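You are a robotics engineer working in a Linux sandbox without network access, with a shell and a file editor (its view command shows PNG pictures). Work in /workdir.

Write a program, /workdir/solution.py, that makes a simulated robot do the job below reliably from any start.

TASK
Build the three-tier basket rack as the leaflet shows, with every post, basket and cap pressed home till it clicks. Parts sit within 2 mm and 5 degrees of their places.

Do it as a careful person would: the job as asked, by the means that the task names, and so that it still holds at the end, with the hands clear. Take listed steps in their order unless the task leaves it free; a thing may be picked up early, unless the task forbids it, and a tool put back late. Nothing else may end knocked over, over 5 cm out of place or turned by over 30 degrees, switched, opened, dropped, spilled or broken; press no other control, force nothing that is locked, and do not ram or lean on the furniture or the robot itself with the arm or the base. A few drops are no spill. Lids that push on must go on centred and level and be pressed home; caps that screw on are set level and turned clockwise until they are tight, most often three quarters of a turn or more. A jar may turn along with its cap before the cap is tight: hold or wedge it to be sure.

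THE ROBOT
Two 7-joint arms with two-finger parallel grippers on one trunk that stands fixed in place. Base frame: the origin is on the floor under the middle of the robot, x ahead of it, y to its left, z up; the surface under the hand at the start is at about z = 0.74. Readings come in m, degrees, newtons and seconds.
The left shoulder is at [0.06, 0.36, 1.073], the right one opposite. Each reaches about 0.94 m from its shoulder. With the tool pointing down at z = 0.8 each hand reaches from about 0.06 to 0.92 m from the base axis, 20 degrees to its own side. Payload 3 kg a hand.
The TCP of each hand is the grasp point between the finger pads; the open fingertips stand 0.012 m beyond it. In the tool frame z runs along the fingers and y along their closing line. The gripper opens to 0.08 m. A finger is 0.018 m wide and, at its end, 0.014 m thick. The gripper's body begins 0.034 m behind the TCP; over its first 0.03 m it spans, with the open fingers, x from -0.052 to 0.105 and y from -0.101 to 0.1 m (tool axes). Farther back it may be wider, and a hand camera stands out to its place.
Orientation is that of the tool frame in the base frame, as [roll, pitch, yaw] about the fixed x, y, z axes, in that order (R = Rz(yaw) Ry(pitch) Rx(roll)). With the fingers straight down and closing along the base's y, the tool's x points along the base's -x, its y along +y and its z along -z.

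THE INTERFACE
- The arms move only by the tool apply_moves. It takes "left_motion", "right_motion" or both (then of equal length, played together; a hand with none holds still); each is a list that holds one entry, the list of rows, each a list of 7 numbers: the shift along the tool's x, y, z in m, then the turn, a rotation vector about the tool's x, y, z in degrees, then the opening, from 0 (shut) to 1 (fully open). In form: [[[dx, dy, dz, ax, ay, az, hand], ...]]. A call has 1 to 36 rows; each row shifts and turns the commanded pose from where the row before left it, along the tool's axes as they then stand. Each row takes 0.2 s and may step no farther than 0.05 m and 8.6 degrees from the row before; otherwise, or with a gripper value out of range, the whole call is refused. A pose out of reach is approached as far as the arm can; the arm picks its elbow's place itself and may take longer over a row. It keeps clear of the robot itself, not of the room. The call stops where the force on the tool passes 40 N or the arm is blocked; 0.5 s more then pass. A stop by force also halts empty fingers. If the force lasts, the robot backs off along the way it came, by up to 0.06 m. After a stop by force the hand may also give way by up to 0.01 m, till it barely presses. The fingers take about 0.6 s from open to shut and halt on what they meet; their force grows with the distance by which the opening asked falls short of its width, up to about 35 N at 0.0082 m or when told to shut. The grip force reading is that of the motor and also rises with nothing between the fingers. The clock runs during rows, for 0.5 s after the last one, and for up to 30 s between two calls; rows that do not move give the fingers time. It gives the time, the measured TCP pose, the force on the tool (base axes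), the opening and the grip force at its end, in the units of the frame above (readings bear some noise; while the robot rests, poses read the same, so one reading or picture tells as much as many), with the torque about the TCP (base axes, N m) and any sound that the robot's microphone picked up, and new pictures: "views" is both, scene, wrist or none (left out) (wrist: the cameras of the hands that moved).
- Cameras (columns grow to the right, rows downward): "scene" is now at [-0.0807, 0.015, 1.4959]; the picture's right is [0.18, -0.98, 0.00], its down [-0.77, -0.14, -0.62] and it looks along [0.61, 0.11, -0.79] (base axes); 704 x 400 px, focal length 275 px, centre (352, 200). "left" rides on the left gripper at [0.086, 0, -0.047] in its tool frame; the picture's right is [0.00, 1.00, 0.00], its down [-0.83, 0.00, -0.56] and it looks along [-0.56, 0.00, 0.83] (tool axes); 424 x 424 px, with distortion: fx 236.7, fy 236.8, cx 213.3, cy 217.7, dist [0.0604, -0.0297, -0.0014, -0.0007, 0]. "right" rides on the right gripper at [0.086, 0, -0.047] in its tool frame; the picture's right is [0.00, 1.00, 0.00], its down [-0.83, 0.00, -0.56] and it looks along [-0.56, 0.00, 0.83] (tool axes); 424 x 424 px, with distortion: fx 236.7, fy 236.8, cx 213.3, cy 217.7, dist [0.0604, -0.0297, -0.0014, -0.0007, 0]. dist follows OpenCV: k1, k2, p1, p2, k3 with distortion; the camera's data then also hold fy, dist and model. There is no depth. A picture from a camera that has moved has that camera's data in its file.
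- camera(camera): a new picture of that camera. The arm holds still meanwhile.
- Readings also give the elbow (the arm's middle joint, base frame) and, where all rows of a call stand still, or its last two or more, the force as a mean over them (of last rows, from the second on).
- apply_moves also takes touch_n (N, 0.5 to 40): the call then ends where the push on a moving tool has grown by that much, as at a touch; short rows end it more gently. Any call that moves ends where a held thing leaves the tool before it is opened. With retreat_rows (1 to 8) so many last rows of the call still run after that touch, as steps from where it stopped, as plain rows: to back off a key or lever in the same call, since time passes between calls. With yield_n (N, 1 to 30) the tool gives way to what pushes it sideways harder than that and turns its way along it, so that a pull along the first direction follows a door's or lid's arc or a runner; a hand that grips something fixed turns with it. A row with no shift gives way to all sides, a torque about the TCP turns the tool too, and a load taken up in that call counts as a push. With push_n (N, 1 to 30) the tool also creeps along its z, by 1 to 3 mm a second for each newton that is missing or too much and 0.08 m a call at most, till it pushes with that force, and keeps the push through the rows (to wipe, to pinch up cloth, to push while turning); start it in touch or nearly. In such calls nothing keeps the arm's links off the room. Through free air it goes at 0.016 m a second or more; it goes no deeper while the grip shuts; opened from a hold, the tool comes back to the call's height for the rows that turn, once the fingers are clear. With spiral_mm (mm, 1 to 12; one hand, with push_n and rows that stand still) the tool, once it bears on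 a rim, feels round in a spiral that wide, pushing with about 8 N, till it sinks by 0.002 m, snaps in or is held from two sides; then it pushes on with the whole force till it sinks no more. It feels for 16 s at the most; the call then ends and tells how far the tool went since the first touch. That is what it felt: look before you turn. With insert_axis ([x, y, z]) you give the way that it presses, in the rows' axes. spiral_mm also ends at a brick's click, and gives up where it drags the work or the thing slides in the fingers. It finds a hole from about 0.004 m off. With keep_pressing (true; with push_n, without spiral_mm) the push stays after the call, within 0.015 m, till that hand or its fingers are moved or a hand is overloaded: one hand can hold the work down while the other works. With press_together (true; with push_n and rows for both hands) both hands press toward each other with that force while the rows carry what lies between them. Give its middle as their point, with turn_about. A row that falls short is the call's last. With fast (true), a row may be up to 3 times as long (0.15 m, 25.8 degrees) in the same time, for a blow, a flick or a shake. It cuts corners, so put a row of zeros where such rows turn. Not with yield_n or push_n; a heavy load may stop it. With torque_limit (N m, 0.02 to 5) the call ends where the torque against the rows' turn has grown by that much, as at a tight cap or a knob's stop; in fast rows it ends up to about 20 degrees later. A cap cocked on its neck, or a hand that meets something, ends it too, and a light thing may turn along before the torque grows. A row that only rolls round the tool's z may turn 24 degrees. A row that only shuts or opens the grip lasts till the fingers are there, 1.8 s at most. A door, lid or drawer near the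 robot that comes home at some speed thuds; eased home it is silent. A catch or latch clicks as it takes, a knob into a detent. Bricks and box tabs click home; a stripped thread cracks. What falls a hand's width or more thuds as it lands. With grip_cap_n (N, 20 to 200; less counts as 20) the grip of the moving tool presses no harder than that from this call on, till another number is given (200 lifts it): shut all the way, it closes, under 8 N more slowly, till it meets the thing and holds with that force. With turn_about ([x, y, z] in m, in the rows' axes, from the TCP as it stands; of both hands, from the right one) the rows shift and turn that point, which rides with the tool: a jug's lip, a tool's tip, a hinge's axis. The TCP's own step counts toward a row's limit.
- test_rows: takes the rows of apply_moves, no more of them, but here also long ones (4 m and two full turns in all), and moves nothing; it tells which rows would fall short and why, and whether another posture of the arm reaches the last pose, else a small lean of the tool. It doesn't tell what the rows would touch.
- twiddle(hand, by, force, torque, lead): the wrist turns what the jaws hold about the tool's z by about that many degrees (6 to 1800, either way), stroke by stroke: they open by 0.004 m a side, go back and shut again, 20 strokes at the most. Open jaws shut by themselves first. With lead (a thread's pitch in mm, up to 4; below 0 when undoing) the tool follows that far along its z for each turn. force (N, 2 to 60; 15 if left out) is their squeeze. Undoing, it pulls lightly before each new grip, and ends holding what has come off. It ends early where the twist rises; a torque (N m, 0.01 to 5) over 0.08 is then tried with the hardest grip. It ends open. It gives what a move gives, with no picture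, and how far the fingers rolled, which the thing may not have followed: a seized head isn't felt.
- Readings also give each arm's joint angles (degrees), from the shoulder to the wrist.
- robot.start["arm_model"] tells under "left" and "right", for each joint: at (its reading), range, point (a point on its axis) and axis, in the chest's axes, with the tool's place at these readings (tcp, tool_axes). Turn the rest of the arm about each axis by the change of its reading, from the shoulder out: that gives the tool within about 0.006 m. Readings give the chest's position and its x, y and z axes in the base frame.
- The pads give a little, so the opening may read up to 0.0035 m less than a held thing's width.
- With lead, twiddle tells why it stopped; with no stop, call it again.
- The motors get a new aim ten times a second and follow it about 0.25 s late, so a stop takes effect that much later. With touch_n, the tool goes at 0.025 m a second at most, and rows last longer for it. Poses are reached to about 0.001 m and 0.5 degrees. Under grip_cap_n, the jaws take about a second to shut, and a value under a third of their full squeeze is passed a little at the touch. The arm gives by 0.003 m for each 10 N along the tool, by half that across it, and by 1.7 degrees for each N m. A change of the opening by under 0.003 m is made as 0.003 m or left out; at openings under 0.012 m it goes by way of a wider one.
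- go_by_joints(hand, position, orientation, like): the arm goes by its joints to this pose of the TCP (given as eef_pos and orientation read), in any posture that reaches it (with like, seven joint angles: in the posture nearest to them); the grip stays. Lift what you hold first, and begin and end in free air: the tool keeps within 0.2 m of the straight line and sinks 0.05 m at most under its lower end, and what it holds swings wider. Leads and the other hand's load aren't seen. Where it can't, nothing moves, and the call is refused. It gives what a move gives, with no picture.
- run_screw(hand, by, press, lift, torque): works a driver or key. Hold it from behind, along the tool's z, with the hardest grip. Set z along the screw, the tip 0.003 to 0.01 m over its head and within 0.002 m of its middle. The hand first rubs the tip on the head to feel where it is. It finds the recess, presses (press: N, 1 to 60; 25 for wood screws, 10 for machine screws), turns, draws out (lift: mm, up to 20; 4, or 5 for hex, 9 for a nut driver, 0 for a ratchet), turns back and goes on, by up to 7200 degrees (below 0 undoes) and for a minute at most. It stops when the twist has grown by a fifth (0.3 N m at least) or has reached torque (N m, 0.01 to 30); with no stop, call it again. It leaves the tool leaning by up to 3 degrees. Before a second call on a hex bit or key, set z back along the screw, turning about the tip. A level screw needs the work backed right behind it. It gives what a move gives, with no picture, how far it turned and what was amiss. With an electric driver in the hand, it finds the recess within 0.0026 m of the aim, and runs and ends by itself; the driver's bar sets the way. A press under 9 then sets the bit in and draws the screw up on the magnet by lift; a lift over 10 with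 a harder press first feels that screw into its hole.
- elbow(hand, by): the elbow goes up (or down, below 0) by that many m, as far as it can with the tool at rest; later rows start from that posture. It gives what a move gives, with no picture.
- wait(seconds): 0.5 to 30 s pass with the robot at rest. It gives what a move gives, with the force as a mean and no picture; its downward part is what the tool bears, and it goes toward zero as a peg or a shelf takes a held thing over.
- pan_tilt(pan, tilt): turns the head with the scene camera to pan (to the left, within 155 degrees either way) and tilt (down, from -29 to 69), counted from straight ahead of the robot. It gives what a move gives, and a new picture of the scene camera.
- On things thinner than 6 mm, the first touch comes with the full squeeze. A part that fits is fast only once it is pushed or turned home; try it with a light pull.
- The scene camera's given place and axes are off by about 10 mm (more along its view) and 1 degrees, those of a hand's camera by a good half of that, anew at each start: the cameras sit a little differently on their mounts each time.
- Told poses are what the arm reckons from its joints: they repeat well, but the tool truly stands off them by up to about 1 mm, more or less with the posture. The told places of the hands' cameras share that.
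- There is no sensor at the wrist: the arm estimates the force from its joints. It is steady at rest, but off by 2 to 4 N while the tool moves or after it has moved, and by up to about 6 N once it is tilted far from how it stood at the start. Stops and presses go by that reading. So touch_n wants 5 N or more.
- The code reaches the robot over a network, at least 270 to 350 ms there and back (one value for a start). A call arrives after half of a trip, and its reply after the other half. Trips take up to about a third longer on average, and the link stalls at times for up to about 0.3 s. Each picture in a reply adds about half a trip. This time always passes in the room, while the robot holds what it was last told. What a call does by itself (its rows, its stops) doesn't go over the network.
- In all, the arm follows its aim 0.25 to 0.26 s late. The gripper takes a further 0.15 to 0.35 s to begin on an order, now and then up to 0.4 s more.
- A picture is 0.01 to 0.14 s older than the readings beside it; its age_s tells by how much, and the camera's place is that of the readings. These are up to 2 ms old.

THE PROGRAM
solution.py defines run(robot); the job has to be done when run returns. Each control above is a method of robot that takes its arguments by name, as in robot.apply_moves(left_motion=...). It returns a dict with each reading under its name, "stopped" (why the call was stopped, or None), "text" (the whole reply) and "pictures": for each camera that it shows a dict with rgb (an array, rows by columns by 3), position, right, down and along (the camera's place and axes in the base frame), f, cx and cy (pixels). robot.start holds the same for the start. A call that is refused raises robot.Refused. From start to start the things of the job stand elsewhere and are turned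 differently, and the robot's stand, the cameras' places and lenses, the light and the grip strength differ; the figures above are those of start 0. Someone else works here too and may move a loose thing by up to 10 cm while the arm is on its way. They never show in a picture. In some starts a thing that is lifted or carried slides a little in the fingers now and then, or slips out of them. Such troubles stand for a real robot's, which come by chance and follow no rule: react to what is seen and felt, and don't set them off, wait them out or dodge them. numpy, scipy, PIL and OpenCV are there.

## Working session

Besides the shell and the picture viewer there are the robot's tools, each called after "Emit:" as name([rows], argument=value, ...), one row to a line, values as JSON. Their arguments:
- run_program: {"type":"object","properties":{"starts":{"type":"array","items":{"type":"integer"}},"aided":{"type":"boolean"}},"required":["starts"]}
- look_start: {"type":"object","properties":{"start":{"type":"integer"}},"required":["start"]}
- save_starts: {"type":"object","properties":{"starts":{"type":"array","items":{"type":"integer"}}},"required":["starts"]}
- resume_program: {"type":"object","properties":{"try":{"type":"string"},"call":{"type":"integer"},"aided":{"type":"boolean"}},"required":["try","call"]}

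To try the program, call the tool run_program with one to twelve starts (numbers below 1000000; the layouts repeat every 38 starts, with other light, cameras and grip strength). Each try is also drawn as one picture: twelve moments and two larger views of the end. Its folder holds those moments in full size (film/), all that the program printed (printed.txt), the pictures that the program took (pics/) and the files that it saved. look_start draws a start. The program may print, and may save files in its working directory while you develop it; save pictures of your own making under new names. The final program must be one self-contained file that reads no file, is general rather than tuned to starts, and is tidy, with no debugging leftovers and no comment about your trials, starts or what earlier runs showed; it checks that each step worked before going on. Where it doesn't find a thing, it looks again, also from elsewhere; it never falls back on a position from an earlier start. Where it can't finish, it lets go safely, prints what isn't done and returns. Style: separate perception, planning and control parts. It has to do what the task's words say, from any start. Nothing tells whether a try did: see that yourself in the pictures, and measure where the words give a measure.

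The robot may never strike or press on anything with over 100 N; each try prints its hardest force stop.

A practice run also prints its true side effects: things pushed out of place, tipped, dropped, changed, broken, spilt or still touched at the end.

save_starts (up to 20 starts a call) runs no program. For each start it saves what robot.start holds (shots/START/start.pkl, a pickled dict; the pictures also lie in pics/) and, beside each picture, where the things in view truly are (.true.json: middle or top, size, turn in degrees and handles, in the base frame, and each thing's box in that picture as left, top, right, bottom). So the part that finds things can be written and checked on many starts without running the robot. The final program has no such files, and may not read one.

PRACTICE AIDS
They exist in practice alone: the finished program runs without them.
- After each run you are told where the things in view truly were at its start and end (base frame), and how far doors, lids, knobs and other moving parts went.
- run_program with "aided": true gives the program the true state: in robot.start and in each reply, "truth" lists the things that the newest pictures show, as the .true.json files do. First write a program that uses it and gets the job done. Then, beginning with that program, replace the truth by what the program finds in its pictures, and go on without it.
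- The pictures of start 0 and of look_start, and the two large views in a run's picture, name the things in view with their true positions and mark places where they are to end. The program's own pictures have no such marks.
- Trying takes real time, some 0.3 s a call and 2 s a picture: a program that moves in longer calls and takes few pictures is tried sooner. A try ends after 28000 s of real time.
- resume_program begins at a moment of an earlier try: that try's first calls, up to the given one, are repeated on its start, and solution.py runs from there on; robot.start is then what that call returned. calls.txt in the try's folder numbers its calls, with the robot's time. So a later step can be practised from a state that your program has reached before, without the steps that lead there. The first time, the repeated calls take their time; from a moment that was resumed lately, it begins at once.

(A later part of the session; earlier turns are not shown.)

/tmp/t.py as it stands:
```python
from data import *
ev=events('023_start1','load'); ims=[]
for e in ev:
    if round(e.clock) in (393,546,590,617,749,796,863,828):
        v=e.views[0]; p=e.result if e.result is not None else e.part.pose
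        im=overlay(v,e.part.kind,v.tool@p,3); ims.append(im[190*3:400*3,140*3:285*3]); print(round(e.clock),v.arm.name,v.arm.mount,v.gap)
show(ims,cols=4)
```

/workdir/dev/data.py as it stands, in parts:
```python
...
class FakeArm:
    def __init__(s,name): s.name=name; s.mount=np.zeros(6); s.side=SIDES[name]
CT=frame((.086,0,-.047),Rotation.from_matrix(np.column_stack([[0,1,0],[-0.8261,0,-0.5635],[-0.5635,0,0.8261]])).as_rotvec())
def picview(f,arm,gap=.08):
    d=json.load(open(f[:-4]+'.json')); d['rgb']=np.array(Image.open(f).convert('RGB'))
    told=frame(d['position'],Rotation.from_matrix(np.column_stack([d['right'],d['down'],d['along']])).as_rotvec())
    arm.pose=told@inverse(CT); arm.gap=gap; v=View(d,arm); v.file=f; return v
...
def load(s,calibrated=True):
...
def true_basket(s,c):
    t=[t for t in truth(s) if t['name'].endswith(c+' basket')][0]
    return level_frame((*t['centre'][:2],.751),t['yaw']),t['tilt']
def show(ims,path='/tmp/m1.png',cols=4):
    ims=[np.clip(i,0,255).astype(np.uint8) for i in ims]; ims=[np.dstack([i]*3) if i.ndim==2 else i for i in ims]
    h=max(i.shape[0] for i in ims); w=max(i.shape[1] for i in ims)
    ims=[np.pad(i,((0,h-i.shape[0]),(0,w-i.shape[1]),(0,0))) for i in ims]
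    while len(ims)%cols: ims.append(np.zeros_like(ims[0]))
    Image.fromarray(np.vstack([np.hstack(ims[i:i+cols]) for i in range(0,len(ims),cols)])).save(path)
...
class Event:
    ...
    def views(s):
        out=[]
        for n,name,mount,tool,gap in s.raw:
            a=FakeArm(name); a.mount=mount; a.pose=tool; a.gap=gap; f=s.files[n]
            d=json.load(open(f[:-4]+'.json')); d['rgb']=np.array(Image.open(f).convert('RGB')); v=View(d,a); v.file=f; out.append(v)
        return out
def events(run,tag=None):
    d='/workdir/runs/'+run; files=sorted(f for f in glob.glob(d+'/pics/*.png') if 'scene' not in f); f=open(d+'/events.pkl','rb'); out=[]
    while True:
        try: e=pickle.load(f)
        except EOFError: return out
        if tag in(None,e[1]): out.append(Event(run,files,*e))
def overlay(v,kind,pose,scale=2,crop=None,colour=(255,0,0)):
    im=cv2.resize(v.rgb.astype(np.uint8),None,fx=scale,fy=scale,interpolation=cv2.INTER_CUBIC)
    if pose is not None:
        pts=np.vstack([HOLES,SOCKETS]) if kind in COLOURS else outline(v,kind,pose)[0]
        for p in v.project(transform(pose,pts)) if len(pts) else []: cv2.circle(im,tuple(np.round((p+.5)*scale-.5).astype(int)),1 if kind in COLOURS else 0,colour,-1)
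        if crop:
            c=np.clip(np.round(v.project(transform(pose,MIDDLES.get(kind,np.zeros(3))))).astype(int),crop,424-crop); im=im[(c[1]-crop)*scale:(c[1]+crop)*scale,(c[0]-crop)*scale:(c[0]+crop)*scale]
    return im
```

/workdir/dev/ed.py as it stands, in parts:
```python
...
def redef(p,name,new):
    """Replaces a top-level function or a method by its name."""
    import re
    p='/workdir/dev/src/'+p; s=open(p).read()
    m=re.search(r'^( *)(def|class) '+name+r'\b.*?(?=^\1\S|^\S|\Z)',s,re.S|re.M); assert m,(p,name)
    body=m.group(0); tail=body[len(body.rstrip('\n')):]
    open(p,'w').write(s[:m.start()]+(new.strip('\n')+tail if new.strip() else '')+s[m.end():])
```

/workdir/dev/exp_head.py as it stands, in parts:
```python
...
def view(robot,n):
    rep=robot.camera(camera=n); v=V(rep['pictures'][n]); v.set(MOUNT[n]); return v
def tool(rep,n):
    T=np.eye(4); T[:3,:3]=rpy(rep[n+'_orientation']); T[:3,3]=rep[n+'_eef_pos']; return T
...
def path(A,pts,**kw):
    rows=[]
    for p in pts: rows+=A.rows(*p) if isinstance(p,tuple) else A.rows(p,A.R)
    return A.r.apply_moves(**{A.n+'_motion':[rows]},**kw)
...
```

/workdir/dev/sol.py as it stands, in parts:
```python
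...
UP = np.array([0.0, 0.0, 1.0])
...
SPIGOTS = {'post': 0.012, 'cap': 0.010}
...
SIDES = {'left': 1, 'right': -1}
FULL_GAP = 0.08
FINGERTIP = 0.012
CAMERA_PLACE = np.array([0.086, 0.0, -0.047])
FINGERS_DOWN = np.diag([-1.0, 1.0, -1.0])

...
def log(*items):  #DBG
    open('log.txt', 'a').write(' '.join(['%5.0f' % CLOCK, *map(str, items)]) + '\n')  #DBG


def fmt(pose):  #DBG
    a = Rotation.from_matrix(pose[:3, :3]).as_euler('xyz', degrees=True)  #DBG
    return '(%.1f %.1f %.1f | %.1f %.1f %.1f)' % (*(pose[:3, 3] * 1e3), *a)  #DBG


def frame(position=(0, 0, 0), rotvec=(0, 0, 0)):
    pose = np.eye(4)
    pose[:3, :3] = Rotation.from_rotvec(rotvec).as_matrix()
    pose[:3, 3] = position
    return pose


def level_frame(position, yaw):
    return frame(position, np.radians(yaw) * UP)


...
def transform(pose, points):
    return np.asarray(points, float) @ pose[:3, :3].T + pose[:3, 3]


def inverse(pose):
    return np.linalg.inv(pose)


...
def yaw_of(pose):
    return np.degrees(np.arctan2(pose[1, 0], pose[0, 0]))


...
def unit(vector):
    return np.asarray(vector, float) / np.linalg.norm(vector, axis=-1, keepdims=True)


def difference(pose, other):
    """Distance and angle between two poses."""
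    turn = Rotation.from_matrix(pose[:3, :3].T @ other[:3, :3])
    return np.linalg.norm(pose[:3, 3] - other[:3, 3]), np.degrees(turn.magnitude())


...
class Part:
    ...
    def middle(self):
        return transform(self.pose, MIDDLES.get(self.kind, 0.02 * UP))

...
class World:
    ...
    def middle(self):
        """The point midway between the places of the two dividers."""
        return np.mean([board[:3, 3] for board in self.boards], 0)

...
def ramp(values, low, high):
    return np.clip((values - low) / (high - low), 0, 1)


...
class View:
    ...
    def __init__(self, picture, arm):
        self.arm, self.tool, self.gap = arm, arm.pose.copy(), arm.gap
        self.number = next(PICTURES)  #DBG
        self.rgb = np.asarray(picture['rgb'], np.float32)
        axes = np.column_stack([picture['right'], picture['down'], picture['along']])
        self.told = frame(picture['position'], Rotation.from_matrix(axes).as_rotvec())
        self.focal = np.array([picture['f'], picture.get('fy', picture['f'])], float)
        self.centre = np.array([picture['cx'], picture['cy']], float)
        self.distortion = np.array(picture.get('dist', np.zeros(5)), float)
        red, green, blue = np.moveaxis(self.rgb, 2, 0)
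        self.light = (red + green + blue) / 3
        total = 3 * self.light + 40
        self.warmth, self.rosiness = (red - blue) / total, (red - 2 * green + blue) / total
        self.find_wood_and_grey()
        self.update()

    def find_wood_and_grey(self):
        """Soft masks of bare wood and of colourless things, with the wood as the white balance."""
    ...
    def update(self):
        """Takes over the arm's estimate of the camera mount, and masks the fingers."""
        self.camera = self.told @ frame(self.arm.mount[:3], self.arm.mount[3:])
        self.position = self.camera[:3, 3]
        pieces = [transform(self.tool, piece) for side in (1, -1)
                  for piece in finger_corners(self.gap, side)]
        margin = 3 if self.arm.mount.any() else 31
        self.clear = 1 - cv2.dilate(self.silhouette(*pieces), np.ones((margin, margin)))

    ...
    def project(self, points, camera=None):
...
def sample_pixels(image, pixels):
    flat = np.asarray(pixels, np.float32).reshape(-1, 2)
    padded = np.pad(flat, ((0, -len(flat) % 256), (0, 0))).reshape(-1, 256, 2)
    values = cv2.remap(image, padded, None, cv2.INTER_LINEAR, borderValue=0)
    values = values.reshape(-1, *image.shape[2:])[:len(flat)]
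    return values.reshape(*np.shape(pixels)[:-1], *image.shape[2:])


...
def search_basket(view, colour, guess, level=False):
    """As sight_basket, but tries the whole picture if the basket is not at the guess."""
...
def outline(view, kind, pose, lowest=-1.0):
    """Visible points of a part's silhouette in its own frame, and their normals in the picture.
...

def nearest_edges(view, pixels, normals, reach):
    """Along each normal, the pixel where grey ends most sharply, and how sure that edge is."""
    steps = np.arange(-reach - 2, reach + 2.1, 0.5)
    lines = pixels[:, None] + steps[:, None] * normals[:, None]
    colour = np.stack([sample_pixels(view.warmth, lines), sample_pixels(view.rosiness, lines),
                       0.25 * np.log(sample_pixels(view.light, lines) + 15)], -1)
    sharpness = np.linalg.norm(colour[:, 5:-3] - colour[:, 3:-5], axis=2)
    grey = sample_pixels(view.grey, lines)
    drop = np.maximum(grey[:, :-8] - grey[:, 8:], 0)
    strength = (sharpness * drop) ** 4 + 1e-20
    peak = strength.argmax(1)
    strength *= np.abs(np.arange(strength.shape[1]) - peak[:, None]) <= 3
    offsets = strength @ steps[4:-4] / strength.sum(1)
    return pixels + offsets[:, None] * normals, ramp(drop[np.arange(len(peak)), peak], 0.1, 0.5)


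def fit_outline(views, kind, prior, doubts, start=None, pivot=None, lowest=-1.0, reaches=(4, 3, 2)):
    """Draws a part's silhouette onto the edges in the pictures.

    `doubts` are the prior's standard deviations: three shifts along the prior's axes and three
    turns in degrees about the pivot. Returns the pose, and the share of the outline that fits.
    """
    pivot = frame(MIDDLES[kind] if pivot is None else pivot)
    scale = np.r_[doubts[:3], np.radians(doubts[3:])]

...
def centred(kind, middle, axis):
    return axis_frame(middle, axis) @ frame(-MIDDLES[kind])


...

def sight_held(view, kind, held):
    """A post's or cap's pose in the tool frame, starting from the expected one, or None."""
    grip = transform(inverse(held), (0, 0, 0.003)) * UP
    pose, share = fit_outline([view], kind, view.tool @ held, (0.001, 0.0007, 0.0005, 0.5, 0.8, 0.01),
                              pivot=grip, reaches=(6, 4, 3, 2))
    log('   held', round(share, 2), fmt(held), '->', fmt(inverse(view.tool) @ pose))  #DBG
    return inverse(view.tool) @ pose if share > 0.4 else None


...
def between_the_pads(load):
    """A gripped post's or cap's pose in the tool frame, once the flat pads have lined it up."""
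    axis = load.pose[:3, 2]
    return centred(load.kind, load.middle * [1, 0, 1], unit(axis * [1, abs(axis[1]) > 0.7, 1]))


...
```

View /tmp/m1.png

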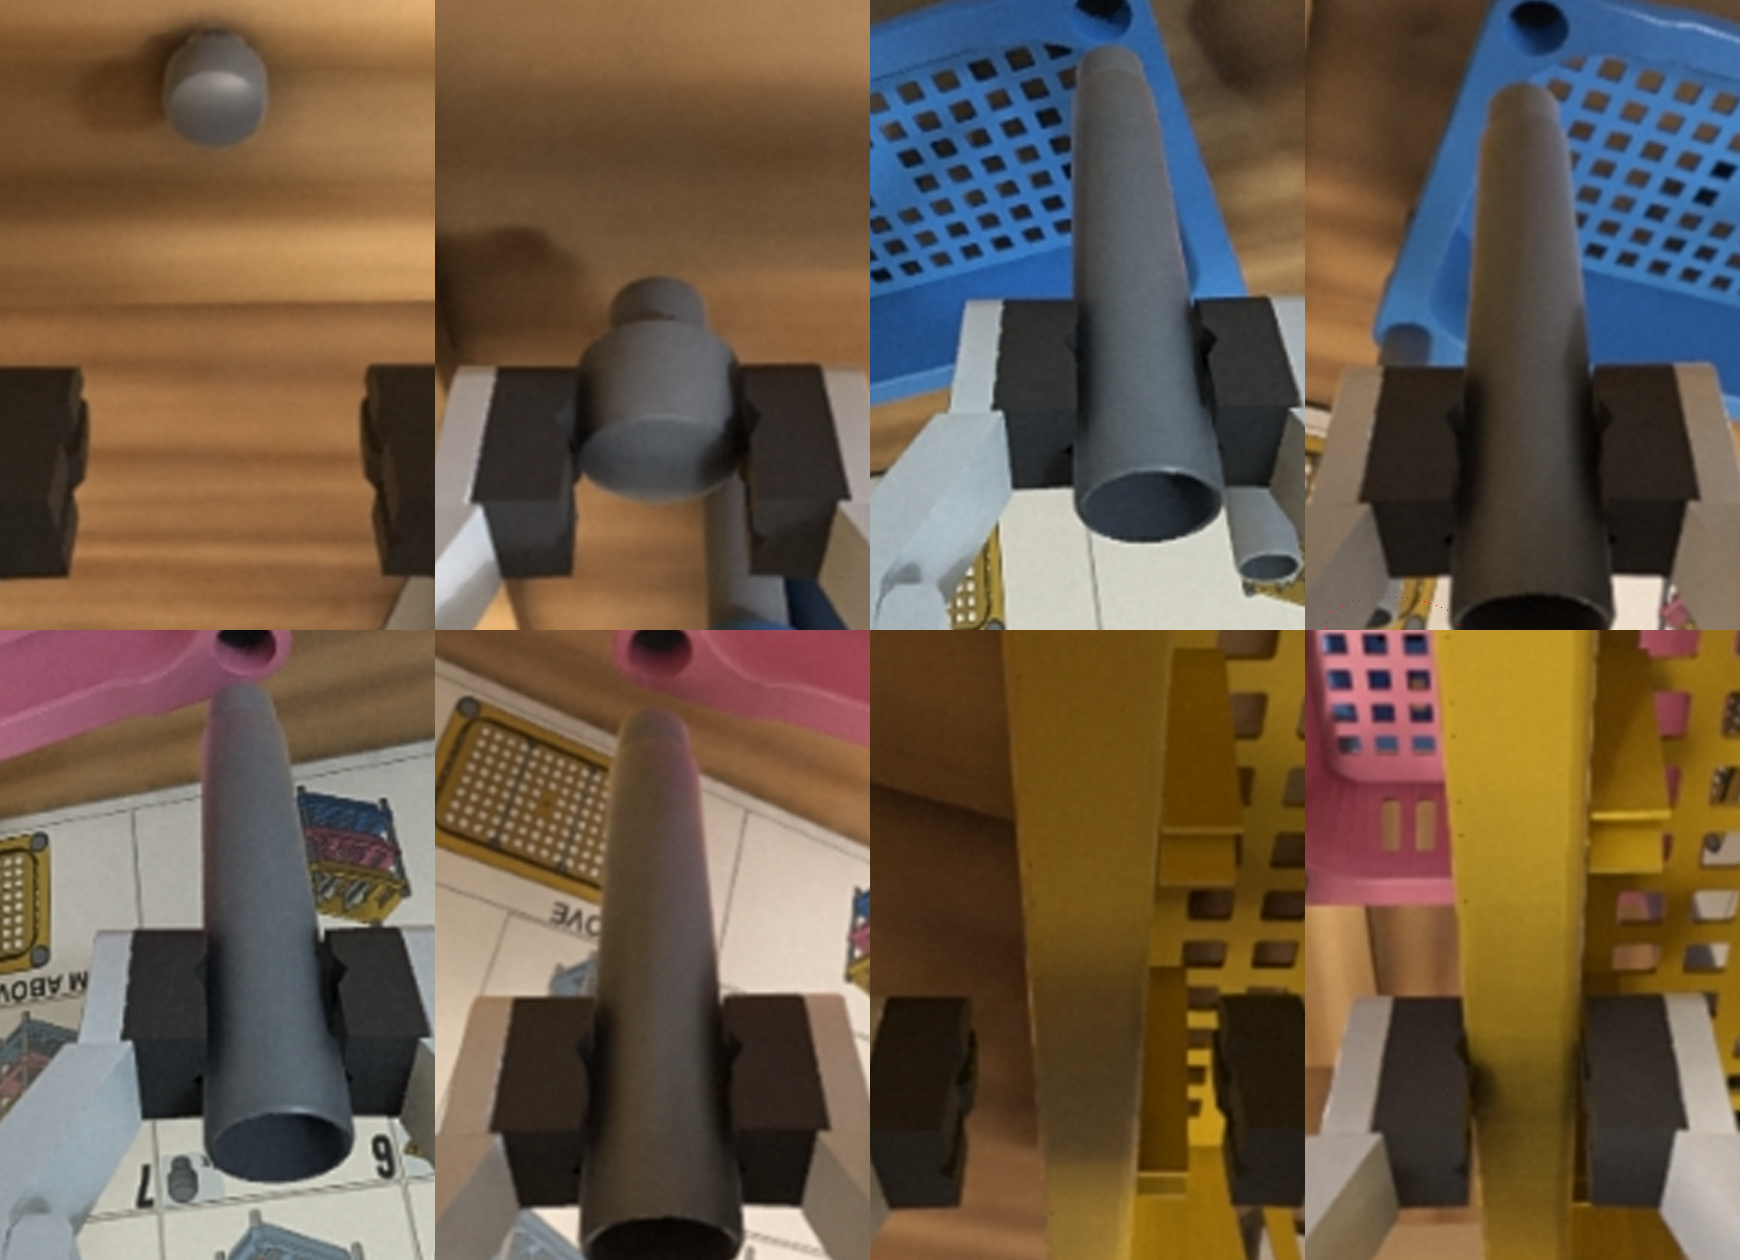

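```bash
cd /workdir/dev; sed -i "s|d='/workdir/runs/'+run; files=sorted(f for f in glob.glob(d+'/pics/\*.png') if 'scene' not in f)|d='/workdir/runs/'+run; files=sorted((f for f in glob.glob(d+'/pics/*.png') if 'scene' not in f),key=lambda f:(int(os.path.basename(f).split('_')[0]),f))|" data.py; sed -i 's/cv2.circle(im,tuple(np.round((p+.5)\*scale-.5).astype(int)),1 if kind in COLOURS else 0/cv2.circle(im,tuple(np.round((p+.5)*scale-.5).astype(int)),1 if kind in COLOURS or scale>2 else 0/' data.py; sed -i 's/im\[190\*3:400\*3,140\*3:285\*3\]/im[175*3:385*3,140*3:285*3]/' /tmp/t.py; ./py -W ignore /tmp/t.py >/dev/null
```

```text
(no output)
```

View /tmp/m1.png

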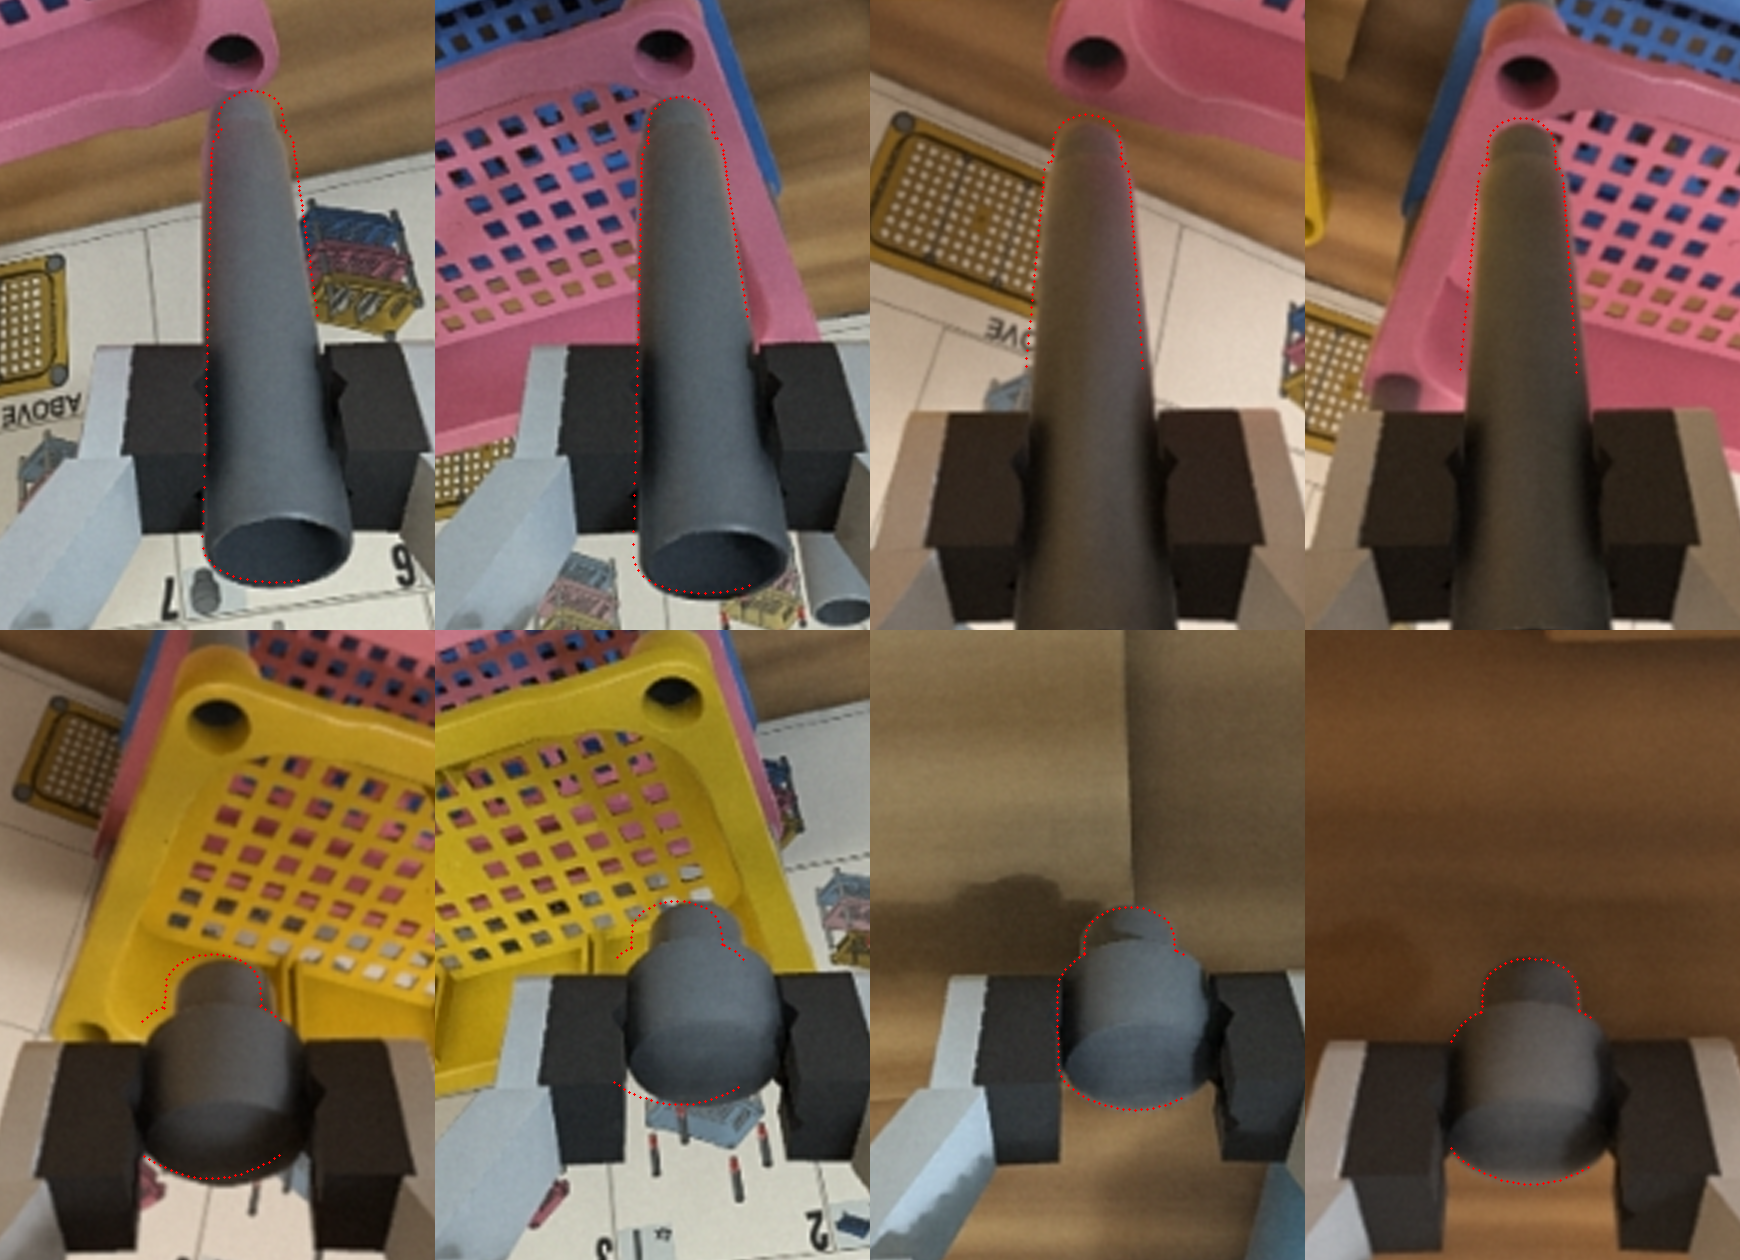

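```bash
cd /workdir/dev; ./pe <<'EOF'
sub('00_head.py',"FINGERTIP = 0.012\n","FINGERTIP = 0.012\nGRIP_SHIFT = 0.0015             # squeezing fingers stand this far off centre, along the tool's y\n")
sub('10_view.py',"""        self.arm, self.tool, self.gap = arm, arm.pose.copy(), arm.gap
""","""        self.arm, self.tool, self.gap = arm, arm.pose.copy(), arm.gap
        self.fingers = self.tool @ frame((0, GRIP_SHIFT if arm.load else 0, 0))
""")
sub('10_view.py',"pieces = [transform(self.tool, piece) for","pieces = [transform(self.fingers, piece) for")
sub('12_parts.py','''def nearest_edges(view, pixels, normals, reach):
    """Along each normal, the pixel where grey ends most sharply, and how sure that edge is."""
    steps = np.arange(-reach - 2, reach + 2.1, 0.5)
    lines = pixels[:, None] + steps[:, None] * normals[:, None]
    colour = np.stack([sample_pixels(view.warmth, lines), sample_pixels(view.rosiness, lines),
                       0.25 * np.log(sample_pixels(view.light, lines) + 15)], -1)
    sharpness = np.linalg.norm(colour[:, 5:-3] - colour[:, 3:-5], axis=2)
    grey = sample_pixels(view.grey, lines)
    drop = np.maximum(grey[:, :-8] - grey[:, 8:], 0)
    strength = (sharpness * drop) ** 4 + 1e-20
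    peak = strength.argmax(1)
    strength *= np.abs(np.arange(strength.shape[1]) - peak[:, None]) <= 3
    offsets = strength @ steps[4:-4] / strength.sum(1)
    return pixels + offsets[:, None] * normals, ramp(drop[np.arange(len(peak)), peak], 0.1, 0.5)
''','''def change_across(view, pixels, step):
    """How much the colour differs between a step before and a step beyond each pixel."""
    return np.linalg.norm(sample_pixels(view.colour, pixels + step) - sample_pixels(view.colour, pixels - step), axis=-1)


def end_of_grey(view, pixels, normals):
    """How surely grey ends at these pixels: the sign of a part that rests on wood."""
    return np.maximum(sample_pixels(view.grey, pixels - 2 * normals) - sample_pixels(view.grey, pixels + 2 * normals), 0)


def end_of_smooth(view, pixels, normals):
    """How surely a smooth area ends at these pixels: the sign of a part against any background."""
    inside = change_across(view, pixels - 3.2 * normals, 0.7 * normals)
    return ramp(change_across(view, pixels, normals) - 1.5 * inside, 0, 0.12)


def nearest_edges(view, pixels, normals, reach, sign):
    """Along each normal, the pixel of the sharpest edge that shows the sign, and how sure it is."""
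    steps = np.arange(-reach, reach + 0.1, 0.5)
    lines = pixels[:, None] + steps[:, None] * normals[:, None]
    shown = sign(view, lines, normals[:, None])
    strength = (change_across(view, lines, 0.5 * normals[:, None]) * shown).astype(float) ** 4 + 1e-20
    peak = strength.argmax(1)
    strength *= np.abs(np.arange(len(steps)) - peak[:, None]) <= 3
    offsets = strength @ steps / strength.sum(1)
    return pixels + offsets[:, None] * normals, ramp(shown[np.arange(len(peak)), peak], 0.1, 0.5)
''')
sub('12_parts.py',"lowest=-1.0, reaches=(4, 3, 2)):","lowest=-1.0, reaches=(4, 3, 2),\n                sign=end_of_grey):")
sub('12_parts.py',"normals, reach)\n                matches","normals, reach, sign)\n                matches")
sub('10_view.py',"""        self.find_wood_and_grey()
""","""        self.colour = np.dstack([self.warmth, self.rosiness, 0.25 * np.log(self.light + 15)])
        self.find_wood_and_grey()
""")
redef('12_parts.py','sight_held','''
def best_slide(view, kind, pose, pivot, moves, cost):
    """Of small moves (three shifts, three turns) about the pivot, the pose with the clearest outline."""
    anchors, normals = outline(view, kind, pose)
    if len(anchors) < 10:
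        return pose
    turns = Rotation.from_rotvec(moves[:, 3:], degrees=True).as_matrix()
    points = (anchors - pivot) @ turns.transpose(0, 2, 1) + pivot + moves[:, None, :3]
    best = np.argmax(end_of_smooth(view, view.project(transform(pose, points)), normals).mean(1) - cost)
    return pose @ frame(pivot + moves[best, :3], np.radians(moves[best, 3:])) @ frame(-pivot)


def sight_held(view, kind, held):
    """A post's or cap's pose in the tool frame, starting from the expected one, or None."""
    grip = transform(inverse(held), (0, 0, 0.003)) * UP
    expected = pose = view.tool @ held
    across = np.array([(0, y, 0, roll, 0, 0) for y in np.arange(-3, 3.1, 0.4) / 1000 for roll in np.arange(-1.5, 1.6, 0.3)])
    along = np.array([(x, 0, z, 0, pitch, 0) for x in np.arange(-4, 4.1, 1) / 1000
                      for z in np.arange(-6, 6.1, 1) / 1000 for pitch in np.arange(-10, 10.1, 0.5)])
    doubts = np.array([0.001, 0.0007, 0.0005, 0.5, 0.8, 0.01])
    for moves in (across, along, across):
        pose = best_slide(view, kind, pose, grip, moves, 0.012 * np.log1p(((moves / doubts) ** 2).sum(1)))
    slid = difference(expected, pose)[0] > 0.004
    pose, share = fit_outline([view], kind, pose if slid else expected, doubts, pose, grip,
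                              reaches=(2, 2, 1.5), sign=end_of_smooth)
    log('   held', round(share, 2), 'SLID' * int(slid), fmt(held), '->', fmt(inverse(view.tool) @ pose))  #DBG
    return inverse(view.tool) @ pose if share > 0.4 else None
''')
sub('22_plans.py',"centred(load.kind, load.middle * [1, 0, 1], unit(axis * [1, abs(axis[1]) > 0.7, 1]))","centred(load.kind, load.middle * [1, 0, 1] + [0, GRIP_SHIFT, 0], unit(axis * [1, abs(axis[1]) > 0.7, 1]))")
sub('/workdir/dev/data.py',"s.side=SIDES[name]","s.side=SIDES[name]; s.load=None")
sub('/workdir/dev/data.py',"a.gap=gap; f=s.files[n]","a.gap=gap; a.load=s.tag=='load' or None; f=s.files[n]")
EOF
cat > /tmp/t.py <<'EOF'
from data import *
import sol
L=[]; sol.log=lambda *a: L.append(a)
ims=[]
for run in ['020_start1','020_start0','020_start11','020_start23','023_start0','023_start1','023_start23','023_start4']:
  out=[]; last=None
  for e in events(run,'load'):
    if e.part.kind in SPIGOTS and e.clock<900 and (abs(e.part.pose[1,3])<1e-5 or abs(e.part.middle[1])<1e-5):
        v=e.views[0]; prior=between_the_pads(e.part); t=time.time(); p=sight_held(v,e.part.kind,prior.copy()); dt=time.time()-t
        d=(p if p is not None else prior)[:3,3]*1e3; a=Rotation.from_matrix(prior[:3,:3].T@(p if p is not None else prior)[:3,:3]).as_rotvec(degrees=True)
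        out.append('%s%s %.2f%s dx%.1f y%.1f dz%.1f r%.1f p%.1f'%(v.arm.name[0],e.part.kind[0],L[-1][1],L[-1][2],d[0]-prior[0,3]*1e3,d[1],d[2]-prior[2,3]*1e3,a[0],a[1]))
        if run=='023_start1' and round(e.clock) in (393,546,590,617,749,796,863,828): ims.append(overlay(v,e.part.kind,v.tool@p,3)[175*3:415*3,140*3:285*3])
  print(run,' | '.join(out))
print(dt); show(ims,cols=4)
EOF
./py -W ignore /tmp/t.py
```

```text
020_start1 lp 0.84 dx-0.6 y1.6 dz-0.1 r-0.6 p-0.3 | rc 0.84 dx-0.5 y1.6 dz-0.3 r0.0 p-0.0 | rp 0.71 dx-0.7 y0.9 dz-0.7 r-0.3 p0.0 | lp 0.85 dx-0.4 y1.9 dz-0.1 r-0.6 p-0.3 | rp 1.00 dx-1.5 y0.9 dz-0.8 r-0.5 p-0.3
020_start0 lp 0.90 dx-0.1 y-0.0 dz-0.5 r0.3 p0.2 | rp 0.79 dx-0.9 y0.5 dz-0.7 r0.1 p0.2 | lp 0.94 dx-0.6 y0.2 dz-0.2 r0.3 p-0.3 | rp 0.92 dx-0.9 y-0.4 dz-0.4 r-0.1 p-0.1
020_start11 lp 0.92 dx-0.5 y-0.2 dz-0.2 r-0.3 p-0.1 | lp 0.91 dx-0.1 y0.6 dz0.3 r0.1 p-0.3 | rp 0.66 dx-0.1 y-0.2 dz-0.4 r-0.1 p0.3 | rp 0.88 dx-1.9 y-0.3 dz-0.4 r-0.2 p-0.6
020_start23 rc 0.95 dx-1.5 y0.8 dz-0.5 r-0.1 p-0.0 | lp 0.88 dx-1.2 y-1.1 dz-0.3 r-0.5 p-0.2 | rp 0.94 dx-1.8 y-0.8 dz-1.1 r-0.5 p0.0 | lp 0.86 dx-1.3 y-0.1 dz-0.3 r-0.3 p-0.4 | rp 0.90 dx-1.9 y0.1 dz-0.6 r-0.1 p-0.4
023_start0 rp 0.75 dx-0.8 y-0.0 dz-0.4 r-0.2 p-0.0 | lp 0.94 dx-1.0 y-0.8 dz-0.5 r-0.4 p-0.2 | lp 0.96 dx-0.8 y0.2 dz-0.4 r0.1 p-0.2 | rp 0.96 dx-1.6 y0.6 dz-0.1 r0.3 p-0.7 | lp 0.87 dx-1.6 y-0.6 dz-0.9 r-0.2 p-0.2 | lp 0.95 dx-0.7 y-0.1 dz-0.5 r-0.2 p-0.1 | rp 0.84 dx-1.3 y-0.2 dz-0.4 r-0.0 p-0.3 | rp 0.92 dx-1.0 y0.2 dz-0.4 r-0.1 p-0.1 | rc 1.00 dx-0.7 y0.5 dz-0.2 r-0.1 p0.0 | lc 0.69 dx0.3 y-1.1 dz-0.1 r0.4 p0.0 | rc 0.84 dx0.2 y-0.7 dz-0.0 r-0.2 p0.1 | rc 0.98 dx-0.5 y0.2 dz0.1 r-0.1 p-0.1 | lc 0.94 dx0.2 y0.1 dz0.2 r-0.1 p0.1 | rc 0.76SLID dx-3.9 y0.1 dz3.3 r0.3 p-1.5 | rc 1.00 dx-0.2 y0.2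 dz0.2 r-0.1 p-0.0
023_start1 lp 0.87 dx-0.3 y1.8 dz-0.2 r-0.8 p-0.1 | rp 0.69 dx-0.7 y1.2 dz-1.5 r0.0 p0.5 | rc 0.86 dx-0.1 y1.2 dz-0.1 r-0.1 p0.1 | lp 0.83 dx-0.8 y1.7 dz-0.1 r-0.6 p-0.5 | rp 1.00 dx-1.3 y1.1 dz-1.0 r-0.5 p-0.1 | lp 0.89 dx-1.2 y2.1 dz-0.3 r-0.9 p-0.5 | lp 0.88 dx-1.5 y1.9 dz-0.2 r-0.6 p-0.8 | lp 0.87 dx-1.2 y1.6 dz-0.7 r-0.7 p-0.1 | rp 0.79 dx-1.2 y0.6 dz-1.5 r-0.5 p0.3 | rp 0.91 dx-1.1 y0.5 dz-1.1 r-0.7 p0.1 | rc 0.98 dx-1.0 y1.9 dz-0.3 r0.0 p-0.1 | lc 1.00 dx-0.1 y3.1 dz-0.1 r0.1 p-0.0 | lc 0.83 dx-0.3 y2.2 dz-0.2 r0.0 p-0.1 | rc 0.92 dx-0.4 y1.5 dz-0.1 r0.0 p-0.0 | lc 0.93 dx-0.4 y2.5 dz-0.1 r0.0 p-0.1
023_start23 rc 0.88 dx-1.0 y0.7 dz-0.4 r-0.1 p0.0 | lp 0.94 dx-0.9 y-0.7 dz-0.2 r-0.3 p-0.1 | rp 0.90 dx-1.6 y-1.1 dz-0.5 r-0.6 p-0.3 | lp 0.84 dx-1.2 y-0.1 dz-0.1 r-0.1 p-0.4 | rp 0.85 dx-2.2 y0.5 dz-0.8 r0.1 p-0.4
023_start4 lp 0.98 dx-1.0 y-0.3 dz-0.3 r-0.3 p-0.3
0.16730713844299316
```

```bash
cd /workdir/dev; ./pe <<'EOF'
sub('00_head.py',"GRIP_SHIFT = 0.0015             # squeezing fingers stand this far off centre, along the tool's y\n","")
sub('10_view.py',"""        self.fingers = self.tool @ frame((0, GRIP_SHIFT if arm.load else 0, 0))
""","")
sub('10_view.py',"pieces = [transform(self.fingers, piece) for","pieces = [transform(self.tool, piece) for")
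sub('22_plans.py'," + [0, GRIP_SHIFT, 0]","")
EOF
cat > /tmp/cal.py <<'EOF'
from data import *
import sol; sol.log=lambda *a:None
def calviews(run):
    s=int(run.split('start')[1]); d='/workdir/runs/'+run
    files=sorted((f for f in glob.glob(d+'/pics/*.png') if 'scene' not in f),key=lambda f:(int(os.path.basename(f).split('_')[0]),f))
    last=max(n for n,*_ in events(run,'survey')[0].raw)+6; out={}
    for f in files[2:last+1]:
        n='left' if 'left' in f else 'right'; v=picview(f,FakeArm(n))
        if v.tool[2,3]<1.0:
            g=search_basket(v,'blue',true_basket(s,'blue')[0])
            if g: g.pose=level_frame(g.pose[:3,3],yaw_of(g.pose)); out.setdefault(n,[]).append(g)
    return out
def solve(S,extra):
    first=S[0].pose; f0=S[0].view.focal.copy(); c0=S[0].view.centre.copy(); d0=S[0].view.distortion.copy()
    def place(v): return level_frame(first[:3,3]+v[6:9],yaw_of(first)+np.degrees(v[9]))@frame(rotvec=(v[10],v[11],0))
    def misses(v):
        for s in S: s.view.focal=f0*(1+v[12]); s.view.centre=c0+v[13:15]*237; s.view.distortion=d0+[v[15],0,0,0,0]
        off=frame(v[:3],v[3:6])
        return np.concatenate([(s.view.project(transform(place(v),s.holes),s.view.told@off)-s.pixels).ravel()*.15 for s in S]+[v[:3]/.006,v[3:6]/.015,[(place(v)[2,3]-.75)/.01],v[10:]/extra])
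    fit=least_squares(misses,np.zeros(16),loss='soft_l1',x_scale=1e-3,max_nfev=40); misses(np.zeros(16))
    return fit.x,np.sqrt(np.mean(fit.fun[:-13]**2))/.15,place(fit.x)
if __name__=='__main__':
  for run in ['023_start1','020_start1','023_start0','023_start23']:
    for n,S in calviews(run).items():
        for name,ex in (('plain',[0]*6),('tilt',[.01,.01,0,0,0,0]),('lens',[0,0,.01,.02,.02,.02])):
            x,r,p=solve(S,np.array(ex)+1e-7)
            v=S[0].view; v.focal=v.focal*(1+x[12]); v.centre=v.centre+x[13:15]*237
            px=v.project(transform(v.tool,[(0,0,0),(0,0,.076)]),v.told@frame(x[:3],x[3:6])); v.focal=v.focal/(1+x[12]); v.centre=v.centre-x[13:15]*237
            print(run,n[0],name,'%.3f'%r,(x[:6]*1e3).round(1),(x[10:]*1e3).round(1),px.ravel().round(1),(p[:3,3]*1e3).round(1))
EOF
./py -W ignore /tmp/cal.py
```

```text
023_start1 l plain 0.242 [-3.7  3.2 -3.3 -2.9  0.5  0.6] [-0. -0. -0.  0. -0. -0.] [222.9 326.1 218.9 214.8] [552.6  14.3 748.7]
023_start1 l tilt 0.241 [-3.7  3.2 -3.3 -2.9  0.4  0.5] [-0.4 -0.7 -0.   0.  -0.  -0. ] [222.9 326.1 218.9 214.8] [552.6  14.3 748.7]
023_start1 l lens 0.245 [-3.6  2.7 -2.7 -1.9  0.7  0.7] [-0.  -0.  -1.8  0.8 -3.   0.7] [222.8 327.4 218.8 215. ] [552.6  14.3 748.8]
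023_start1 r plain 0.272 [ 0.3 -1.3  2.9  3.4 -1.6  0.1] [-0.  0.  0.  0.  0.  0.] [212.9 349.1 213.2 223.3] [551.7  16.5 750.8]
023_start1 r tilt 0.270 [ 0.3 -1.3  2.9  3.2 -1.7  0.1] [-0.6  0.8  0.   0.   0.   0. ] [212.8 349.1 213.2 223.4] [551.7  16.5 750.8]
023_start1 r lens 0.267 [ 0.3 -0.6  2.4  1.9 -1.6  0.1] [-0.   0.   1.1  0.2  4.5  1.1] [212.8 347.  213.2 222.9] [551.7  16.5 750.7]
020_start1 l plain 0.286 [-3.9  3.2 -3.7 -3.1  1.1 -0.1] [-0. -0. -0.  0. -0. -0.] [223.1 325.3 219.  214.6] [552.5  14.2 749. ]
020_start1 l tilt 0.285 [-3.8  3.3 -3.7 -3.1  1.  -0.2] [-0.4 -0.9 -0.   0.  -0.  -0. ] [223.1 325.3 219.  214.6] [552.5  14.2 749. ]
020_start1 l lens 0.289 [-3.8  2.7 -3.1 -2.   1.3 -0. ] [-0.  -0.  -1.9  0.6 -3.5  0.5] [223.  326.8 219.  214.9] [552.5  14.2 749.1]
020_start1 r plain 0.286 [ 0.4 -1.6  2.7  1.8 -1.5 -0.2] [-0.  0.  0. -0.  0.  0.] [212.5 349.3 213.  223.5] [551.6  16.5 751.1]
020_start1 r tilt 0.285 [ 0.4 -1.6  2.7  1.6 -1.5 -0.2] [-0.6  0.6  0.  -0.   0.   0. ] [212.5 349.3 213.  223.5] [551.6  16.5 751.1]
020_start1 r lens 0.281 [ 0.3 -1.   2.2  0.6 -1.6 -0.2] [-0.   0.   0.8 -0.3  4.   2.2] [212.6 347.3 213.1 223.1] [551.7  16.5 751.1]
023_start0 l plain 0.211 [ 4.1 -2.1 -2.1  3.6  1.  -1. ] [ 0. -0. -0. -0.  0.  0.] [201.9 344.  206.7 224.5] [523.8 117.4 749.9]
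023_start0 l tilt 0.210 [ 4.  -2.1 -2.1  3.5  1.1 -0.9] [ 0.1 -0.7 -0.  -0.   0.   0. ] [202.  344.  206.7 224.5] [523.8 117.4 749.9]
023_start0 l lens 0.206 [ 3.4 -1.6 -2.   2.5  0.1 -1.4] [ 0.  -0.  -1.2 -4.1  2.9 -0.1] [203.  343.  207.  224.2] [523.8 117.4 749.9]
023_start0 r plain 0.183 [ 2.2  2.9 -5.8 -6.5  2.8 -4.9] [-0.  0. -0. -0. -0.  0.] [206.4 322.6 209.3 214.3] [523.4 118.2 750. ]
023_start0 r tilt 0.183 [ 2.2  3.  -5.8 -6.4  2.9 -4.9] [-0.2  0.4 -0.  -0.  -0.   0. ] [206.5 322.6 209.3 214.3] [523.4 118.2 750. ]
023_start0 r lens 0.180 [ 1.7  2.1 -4.9 -4.5  1.8 -4.9] [-0.   0.  -3.  -3.1 -5.5  1.7] [207.1 324.8 209.5 214.7] [523.3 118.2 750. ]
023_start23 l plain 0.228 [-4.5  6.9  6.1 -9.7 -6.6 -1.3] [ 0.  0.  0.  0. -0.  0.] [227.8 325.8 222.2 206.9] [705.8  74.8 749.9]
023_start23 l tilt 0.227 [-4.5  6.9  6.2 -9.6 -6.6 -1.3] [ 0.2  0.4  0.   0.  -0.   0. ] [227.8 325.8 222.2 206.9] [705.8  74.8 749.9]
023_start23 l lens 0.228 [-4.   6.1  5.8 -8.  -4.8 -1.6] [ 0.   0.   2.   3.8 -5.1  5.7] [226.9 327.2 221.9 207.4] [705.8  74.8 749.9]
023_start23 r plain 0.217 [ 3.1  1.1 -4.1 -1.9  2.3 -3.8] [-0.  0. -0. -0. -0. -0.] [204.2 330.9 208.  218.3] [705.2  76.2 749.9]
023_start23 r tilt 0.212 [ 3.   1.1 -4.1 -1.8  2.6 -3.7] [-0.2  1.6 -0.  -0.  -0.  -0. ] [204.3 330.9 208.  218.2] [705.2  76.2 749.9]
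023_start23 r lens 0.210 [ 2.4  0.5 -3.4 -1.3  0.9 -3.3] [-0.   0.  -2.2 -4.5 -3.2 -1.4] [205.3 332.6 208.4 218.5] [705.2  76.2 750. ]
```

```bash
cd /workdir/dev; awk '$1>560' ../runs/023_start0/log.txt | grep -v -E 'elbow|cap fits|follow|heard snap' | cut -c1-125 | awk '{$1=$1};1' | tail -62; cat > /tmp/t.py <<'EOF'
from data import *
import sol; sol.log=lambda *a:None
ims=[]
for e in events('023_start0','load')[-7:]:
    v=e.views[0]
    if e.part.kind=='cap': ims.append(overlay(v,'cap',v.tool@sight_held(v,'cap',e.part.pose),3)[212*3:,110*3:322*3][::1,::1])
ims=[cv2.resize(i,(424,424),interpolation=cv2.INTER_AREA) for i in ims[-4:]]
e=events('023_start0','load')[-1]
for f in e.files[-10:]: 
    ims.append(np.array(Image.open(f).convert('RGB')))
ims=ims[:4]+ims[4:][-8:]
show(ims,cols=4)
EOF
./py -W ignore /tmp/t.py
```

```text
593 held 0.98 (0.4 0.0 22.6 | 180.0 -0.4 180.0) -> (0.6 -0.9 22.7 | 179.9 -0.5 -180.0)
593 put aside right (645.0 -240.0 748.9 | -0.1 -0.0 30.0) [30. -0. 0.]
611 down at (0.4 -1.4 -0.5 | 0.1 0.4 -0.1)
614 pick cap (645.3 -241.5 749.5 | -0.2 0.4 30.1)
624 locate cap (645.3 -241.5 749.5 | -0.2 0.4 30.1) -> (644.4 -240.7 750.0 | -0.1 -0.6 0.0)
624 grasp right fit 0.06 [0. 0. 0.] 0.188
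627 locate cap (644.4 -240.7 750.0 | -0.1 -0.6 0.0) -> (644.9 -240.7 749.9 | 0.1 -0.8 0.0)
634 grip cap 0.0203 [0.5, -0.7, -0.2]
635 fit cap right
638 held 0.37 (0.2 0.0 23.0 | 180.0 0.8 180.0) -> (-0.3 -0.2 23.0 | 179.9 0.9 180.0)
638 load not seen
638 rack 80 (657.2 76.2 926.2 | 0.0 0.0 89.5)
646 poke (0.4 -0.1 2.4 | 0.2 0.0 0.4) [0.6, -1.3, 0.8]
648 press 20 (0.4 -0.2 1.2 | 0.2 -0.1 0.4) 0.0203
651 pick cap (384.0 498.0 739.9 | 0.0 0.0 0.0)
662 locate cap (384.0 498.0 739.9 | 0.0 0.0 0.0) -> (385.6 494.0 741.1 | -0.1 -0.6 0.0)
662 grasp left fit 0.98 [-30. 0. 0.] 0.098
665 locate cap (385.6 494.0 741.1 | -0.1 -0.6 0.0) -> (385.6 494.2 741.1 | -0.1 -0.7 0.0)
672 grip cap 0.0203 [0.0, 2.4, 1.3]
674 fit cap left
678 held 0.52 (-0.6 0.0 23.3 | 180.0 0.7 180.0) -> (-0.3 0.3 23.5 | -179.9 0.7 180.0)
678 rack 81 (657.9 74.6 925.6 | 0.0 0.0 89.7)
686 poke (0.3 -0.1 2.9 | -0.3 -0.2 -0.0) [0.2, -0.6, 1.1]
688 press 20 (1.7 0.9 1.6 | -0.2 -0.5 0.1) 0.0203
692 pick cap (393.0 -183.0 739.9 | 0.0 0.0 0.0)
704 locate cap (393.0 -183.0 739.9 | 0.0 0.0 0.0) -> (393.8 -185.3 740.7 | -0.1 -0.6 0.0)
704 grasp right set down 14.24 [ 0. -18. 0.] 0.087
711 locate cap (393.8 -185.3 740.7 | -0.1 -0.6 0.0) -> (393.9 -185.1 740.7 | -0.1 -0.6 0.0)
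718 grip cap 0.0202 [-0.7, -1.4, -1.0]
719 held 0.42 (7.1 0.0 22.4 | 180.0 -17.3 180.0) -> (6.5 0.3 22.5 | -180.0 -17.1 -180.0)
719 put aside right (645.0 -240.0 748.9 | 0.0 0.0 30.0) [ 30. -17. 0.]
729 down at (-1.3 -0.0 -0.2 | 0.0 -0.1 0.1)
732 pick cap (646.1 -239.4 749.5 | 0.0 -0.1 29.9)
743 locate cap (646.1 -239.4 749.5 | 0.0 -0.1 29.9) -> (644.5 -240.3 749.9 | -0.4 -0.5 0.0)
743 grasp right fit 5.46 [0. 0. 0.] 0.188
746 locate cap (644.5 -240.3 749.9 | -0.4 -0.5 0.0) -> (645.3 -240.1 749.9 | -0.2 -0.8 0.0)
752 grip cap 0.0203 [0.1, -1.6, 0.3]
754 fit cap right
759 off 3.0 0.6 (596.4 179.2 1068.2 | -180.0 -0.8 159.7) [-112.4, -52.8, 132.6, 50.6, 36.6, 88.3, 52.7]
759 held 0.54 (-0.1 0.0 23.6 | 180.0 0.8 180.0) -> (-0.6 0.0 23.5 | -180.0 0.9 -180.0)
759 rack 60 (658.4 75.4 925.2 | 0.0 0.0 89.2)
766 poke (0.3 -0.3 3.5 | -0.1 0.1 0.0) [0.6, -1.5, 2.7]
769 press 20 (-0.1 -0.0 2.0 | 0.2 -0.3 -0.0) 0.0203
772 pick divider (444.0 -201.0 748.9 | 0.0 0.0 88.0)
776 off 2.0 0.5 (444.0 -201.0 873.9 | 180.0 0.0 178.0) [-51.3, 0.9, 73.5, 153.6, -2.0, 26.4, 26.5]
776 locate divider (444.0 -201.0 748.9 | 0.0 0.0 88.0) -> (447.6 -201.8 749.0 | -0.3 0.1 88.5)
776 grasp right fit 0.18 [88. 0. 0.] 0.153
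782 locate divider (447.6 -201.8 749.0 | -0.3 0.1 88.5) -> (447.6 -201.8 749.0 | -0.3 0.1 88.5)
788 grip divider 0.0018 [-1.1, -4.3, 0.4]
790 fit divider right
796 rack 88 (657.3 76.8 927.0 | 0.0 0.0 89.2)
806 poke (0.4 0.7 -1.1 | 0.3 0.0 -0.2) [0.3, -1.2, 6.1]
810 pick divider (435.0 408.0 748.9 | 0.0 0.0 88.0)
816 off 2.1 0.2 (420.0 -355.0 1119.9 | -180.0 0.0 -180.0) [-14.7, -36.9, 13.2, 145.4, 8.5, 71.2, -6.7]
819 off 2.3 0.3 (435.0 408.0 873.9 | 180.0 0.0 178.0) [-20.2, -4.9, 13.6, 160.1, 2.7, 24.4, -11.0]
819 locate divider (435.0 408.0 748.9 | 0.0 0.0 88.0) -> (436.6 405.1 749.0 | 0.3 0.0 89.6)
819 grasp left fit 0.19 [-90. 0. 0.] 0.115
824 locate divider (436.6 405.1 749.0 | 0.3 0.0 89.6) -> (436.6 405.1 749.0 | 0.3 0.0 89.6)
831 grip divider 0.0018 [-1.8, -0.3, 0.5]
832 fit divider left
838 rack 74 (658.2 77.2 926.6 | 0.0 0.0 89.3)
848 poke (-0.5 0.1 -0.5 | 0.2 -0.1 0.1) [0.6, 0.1, 1.0]
```

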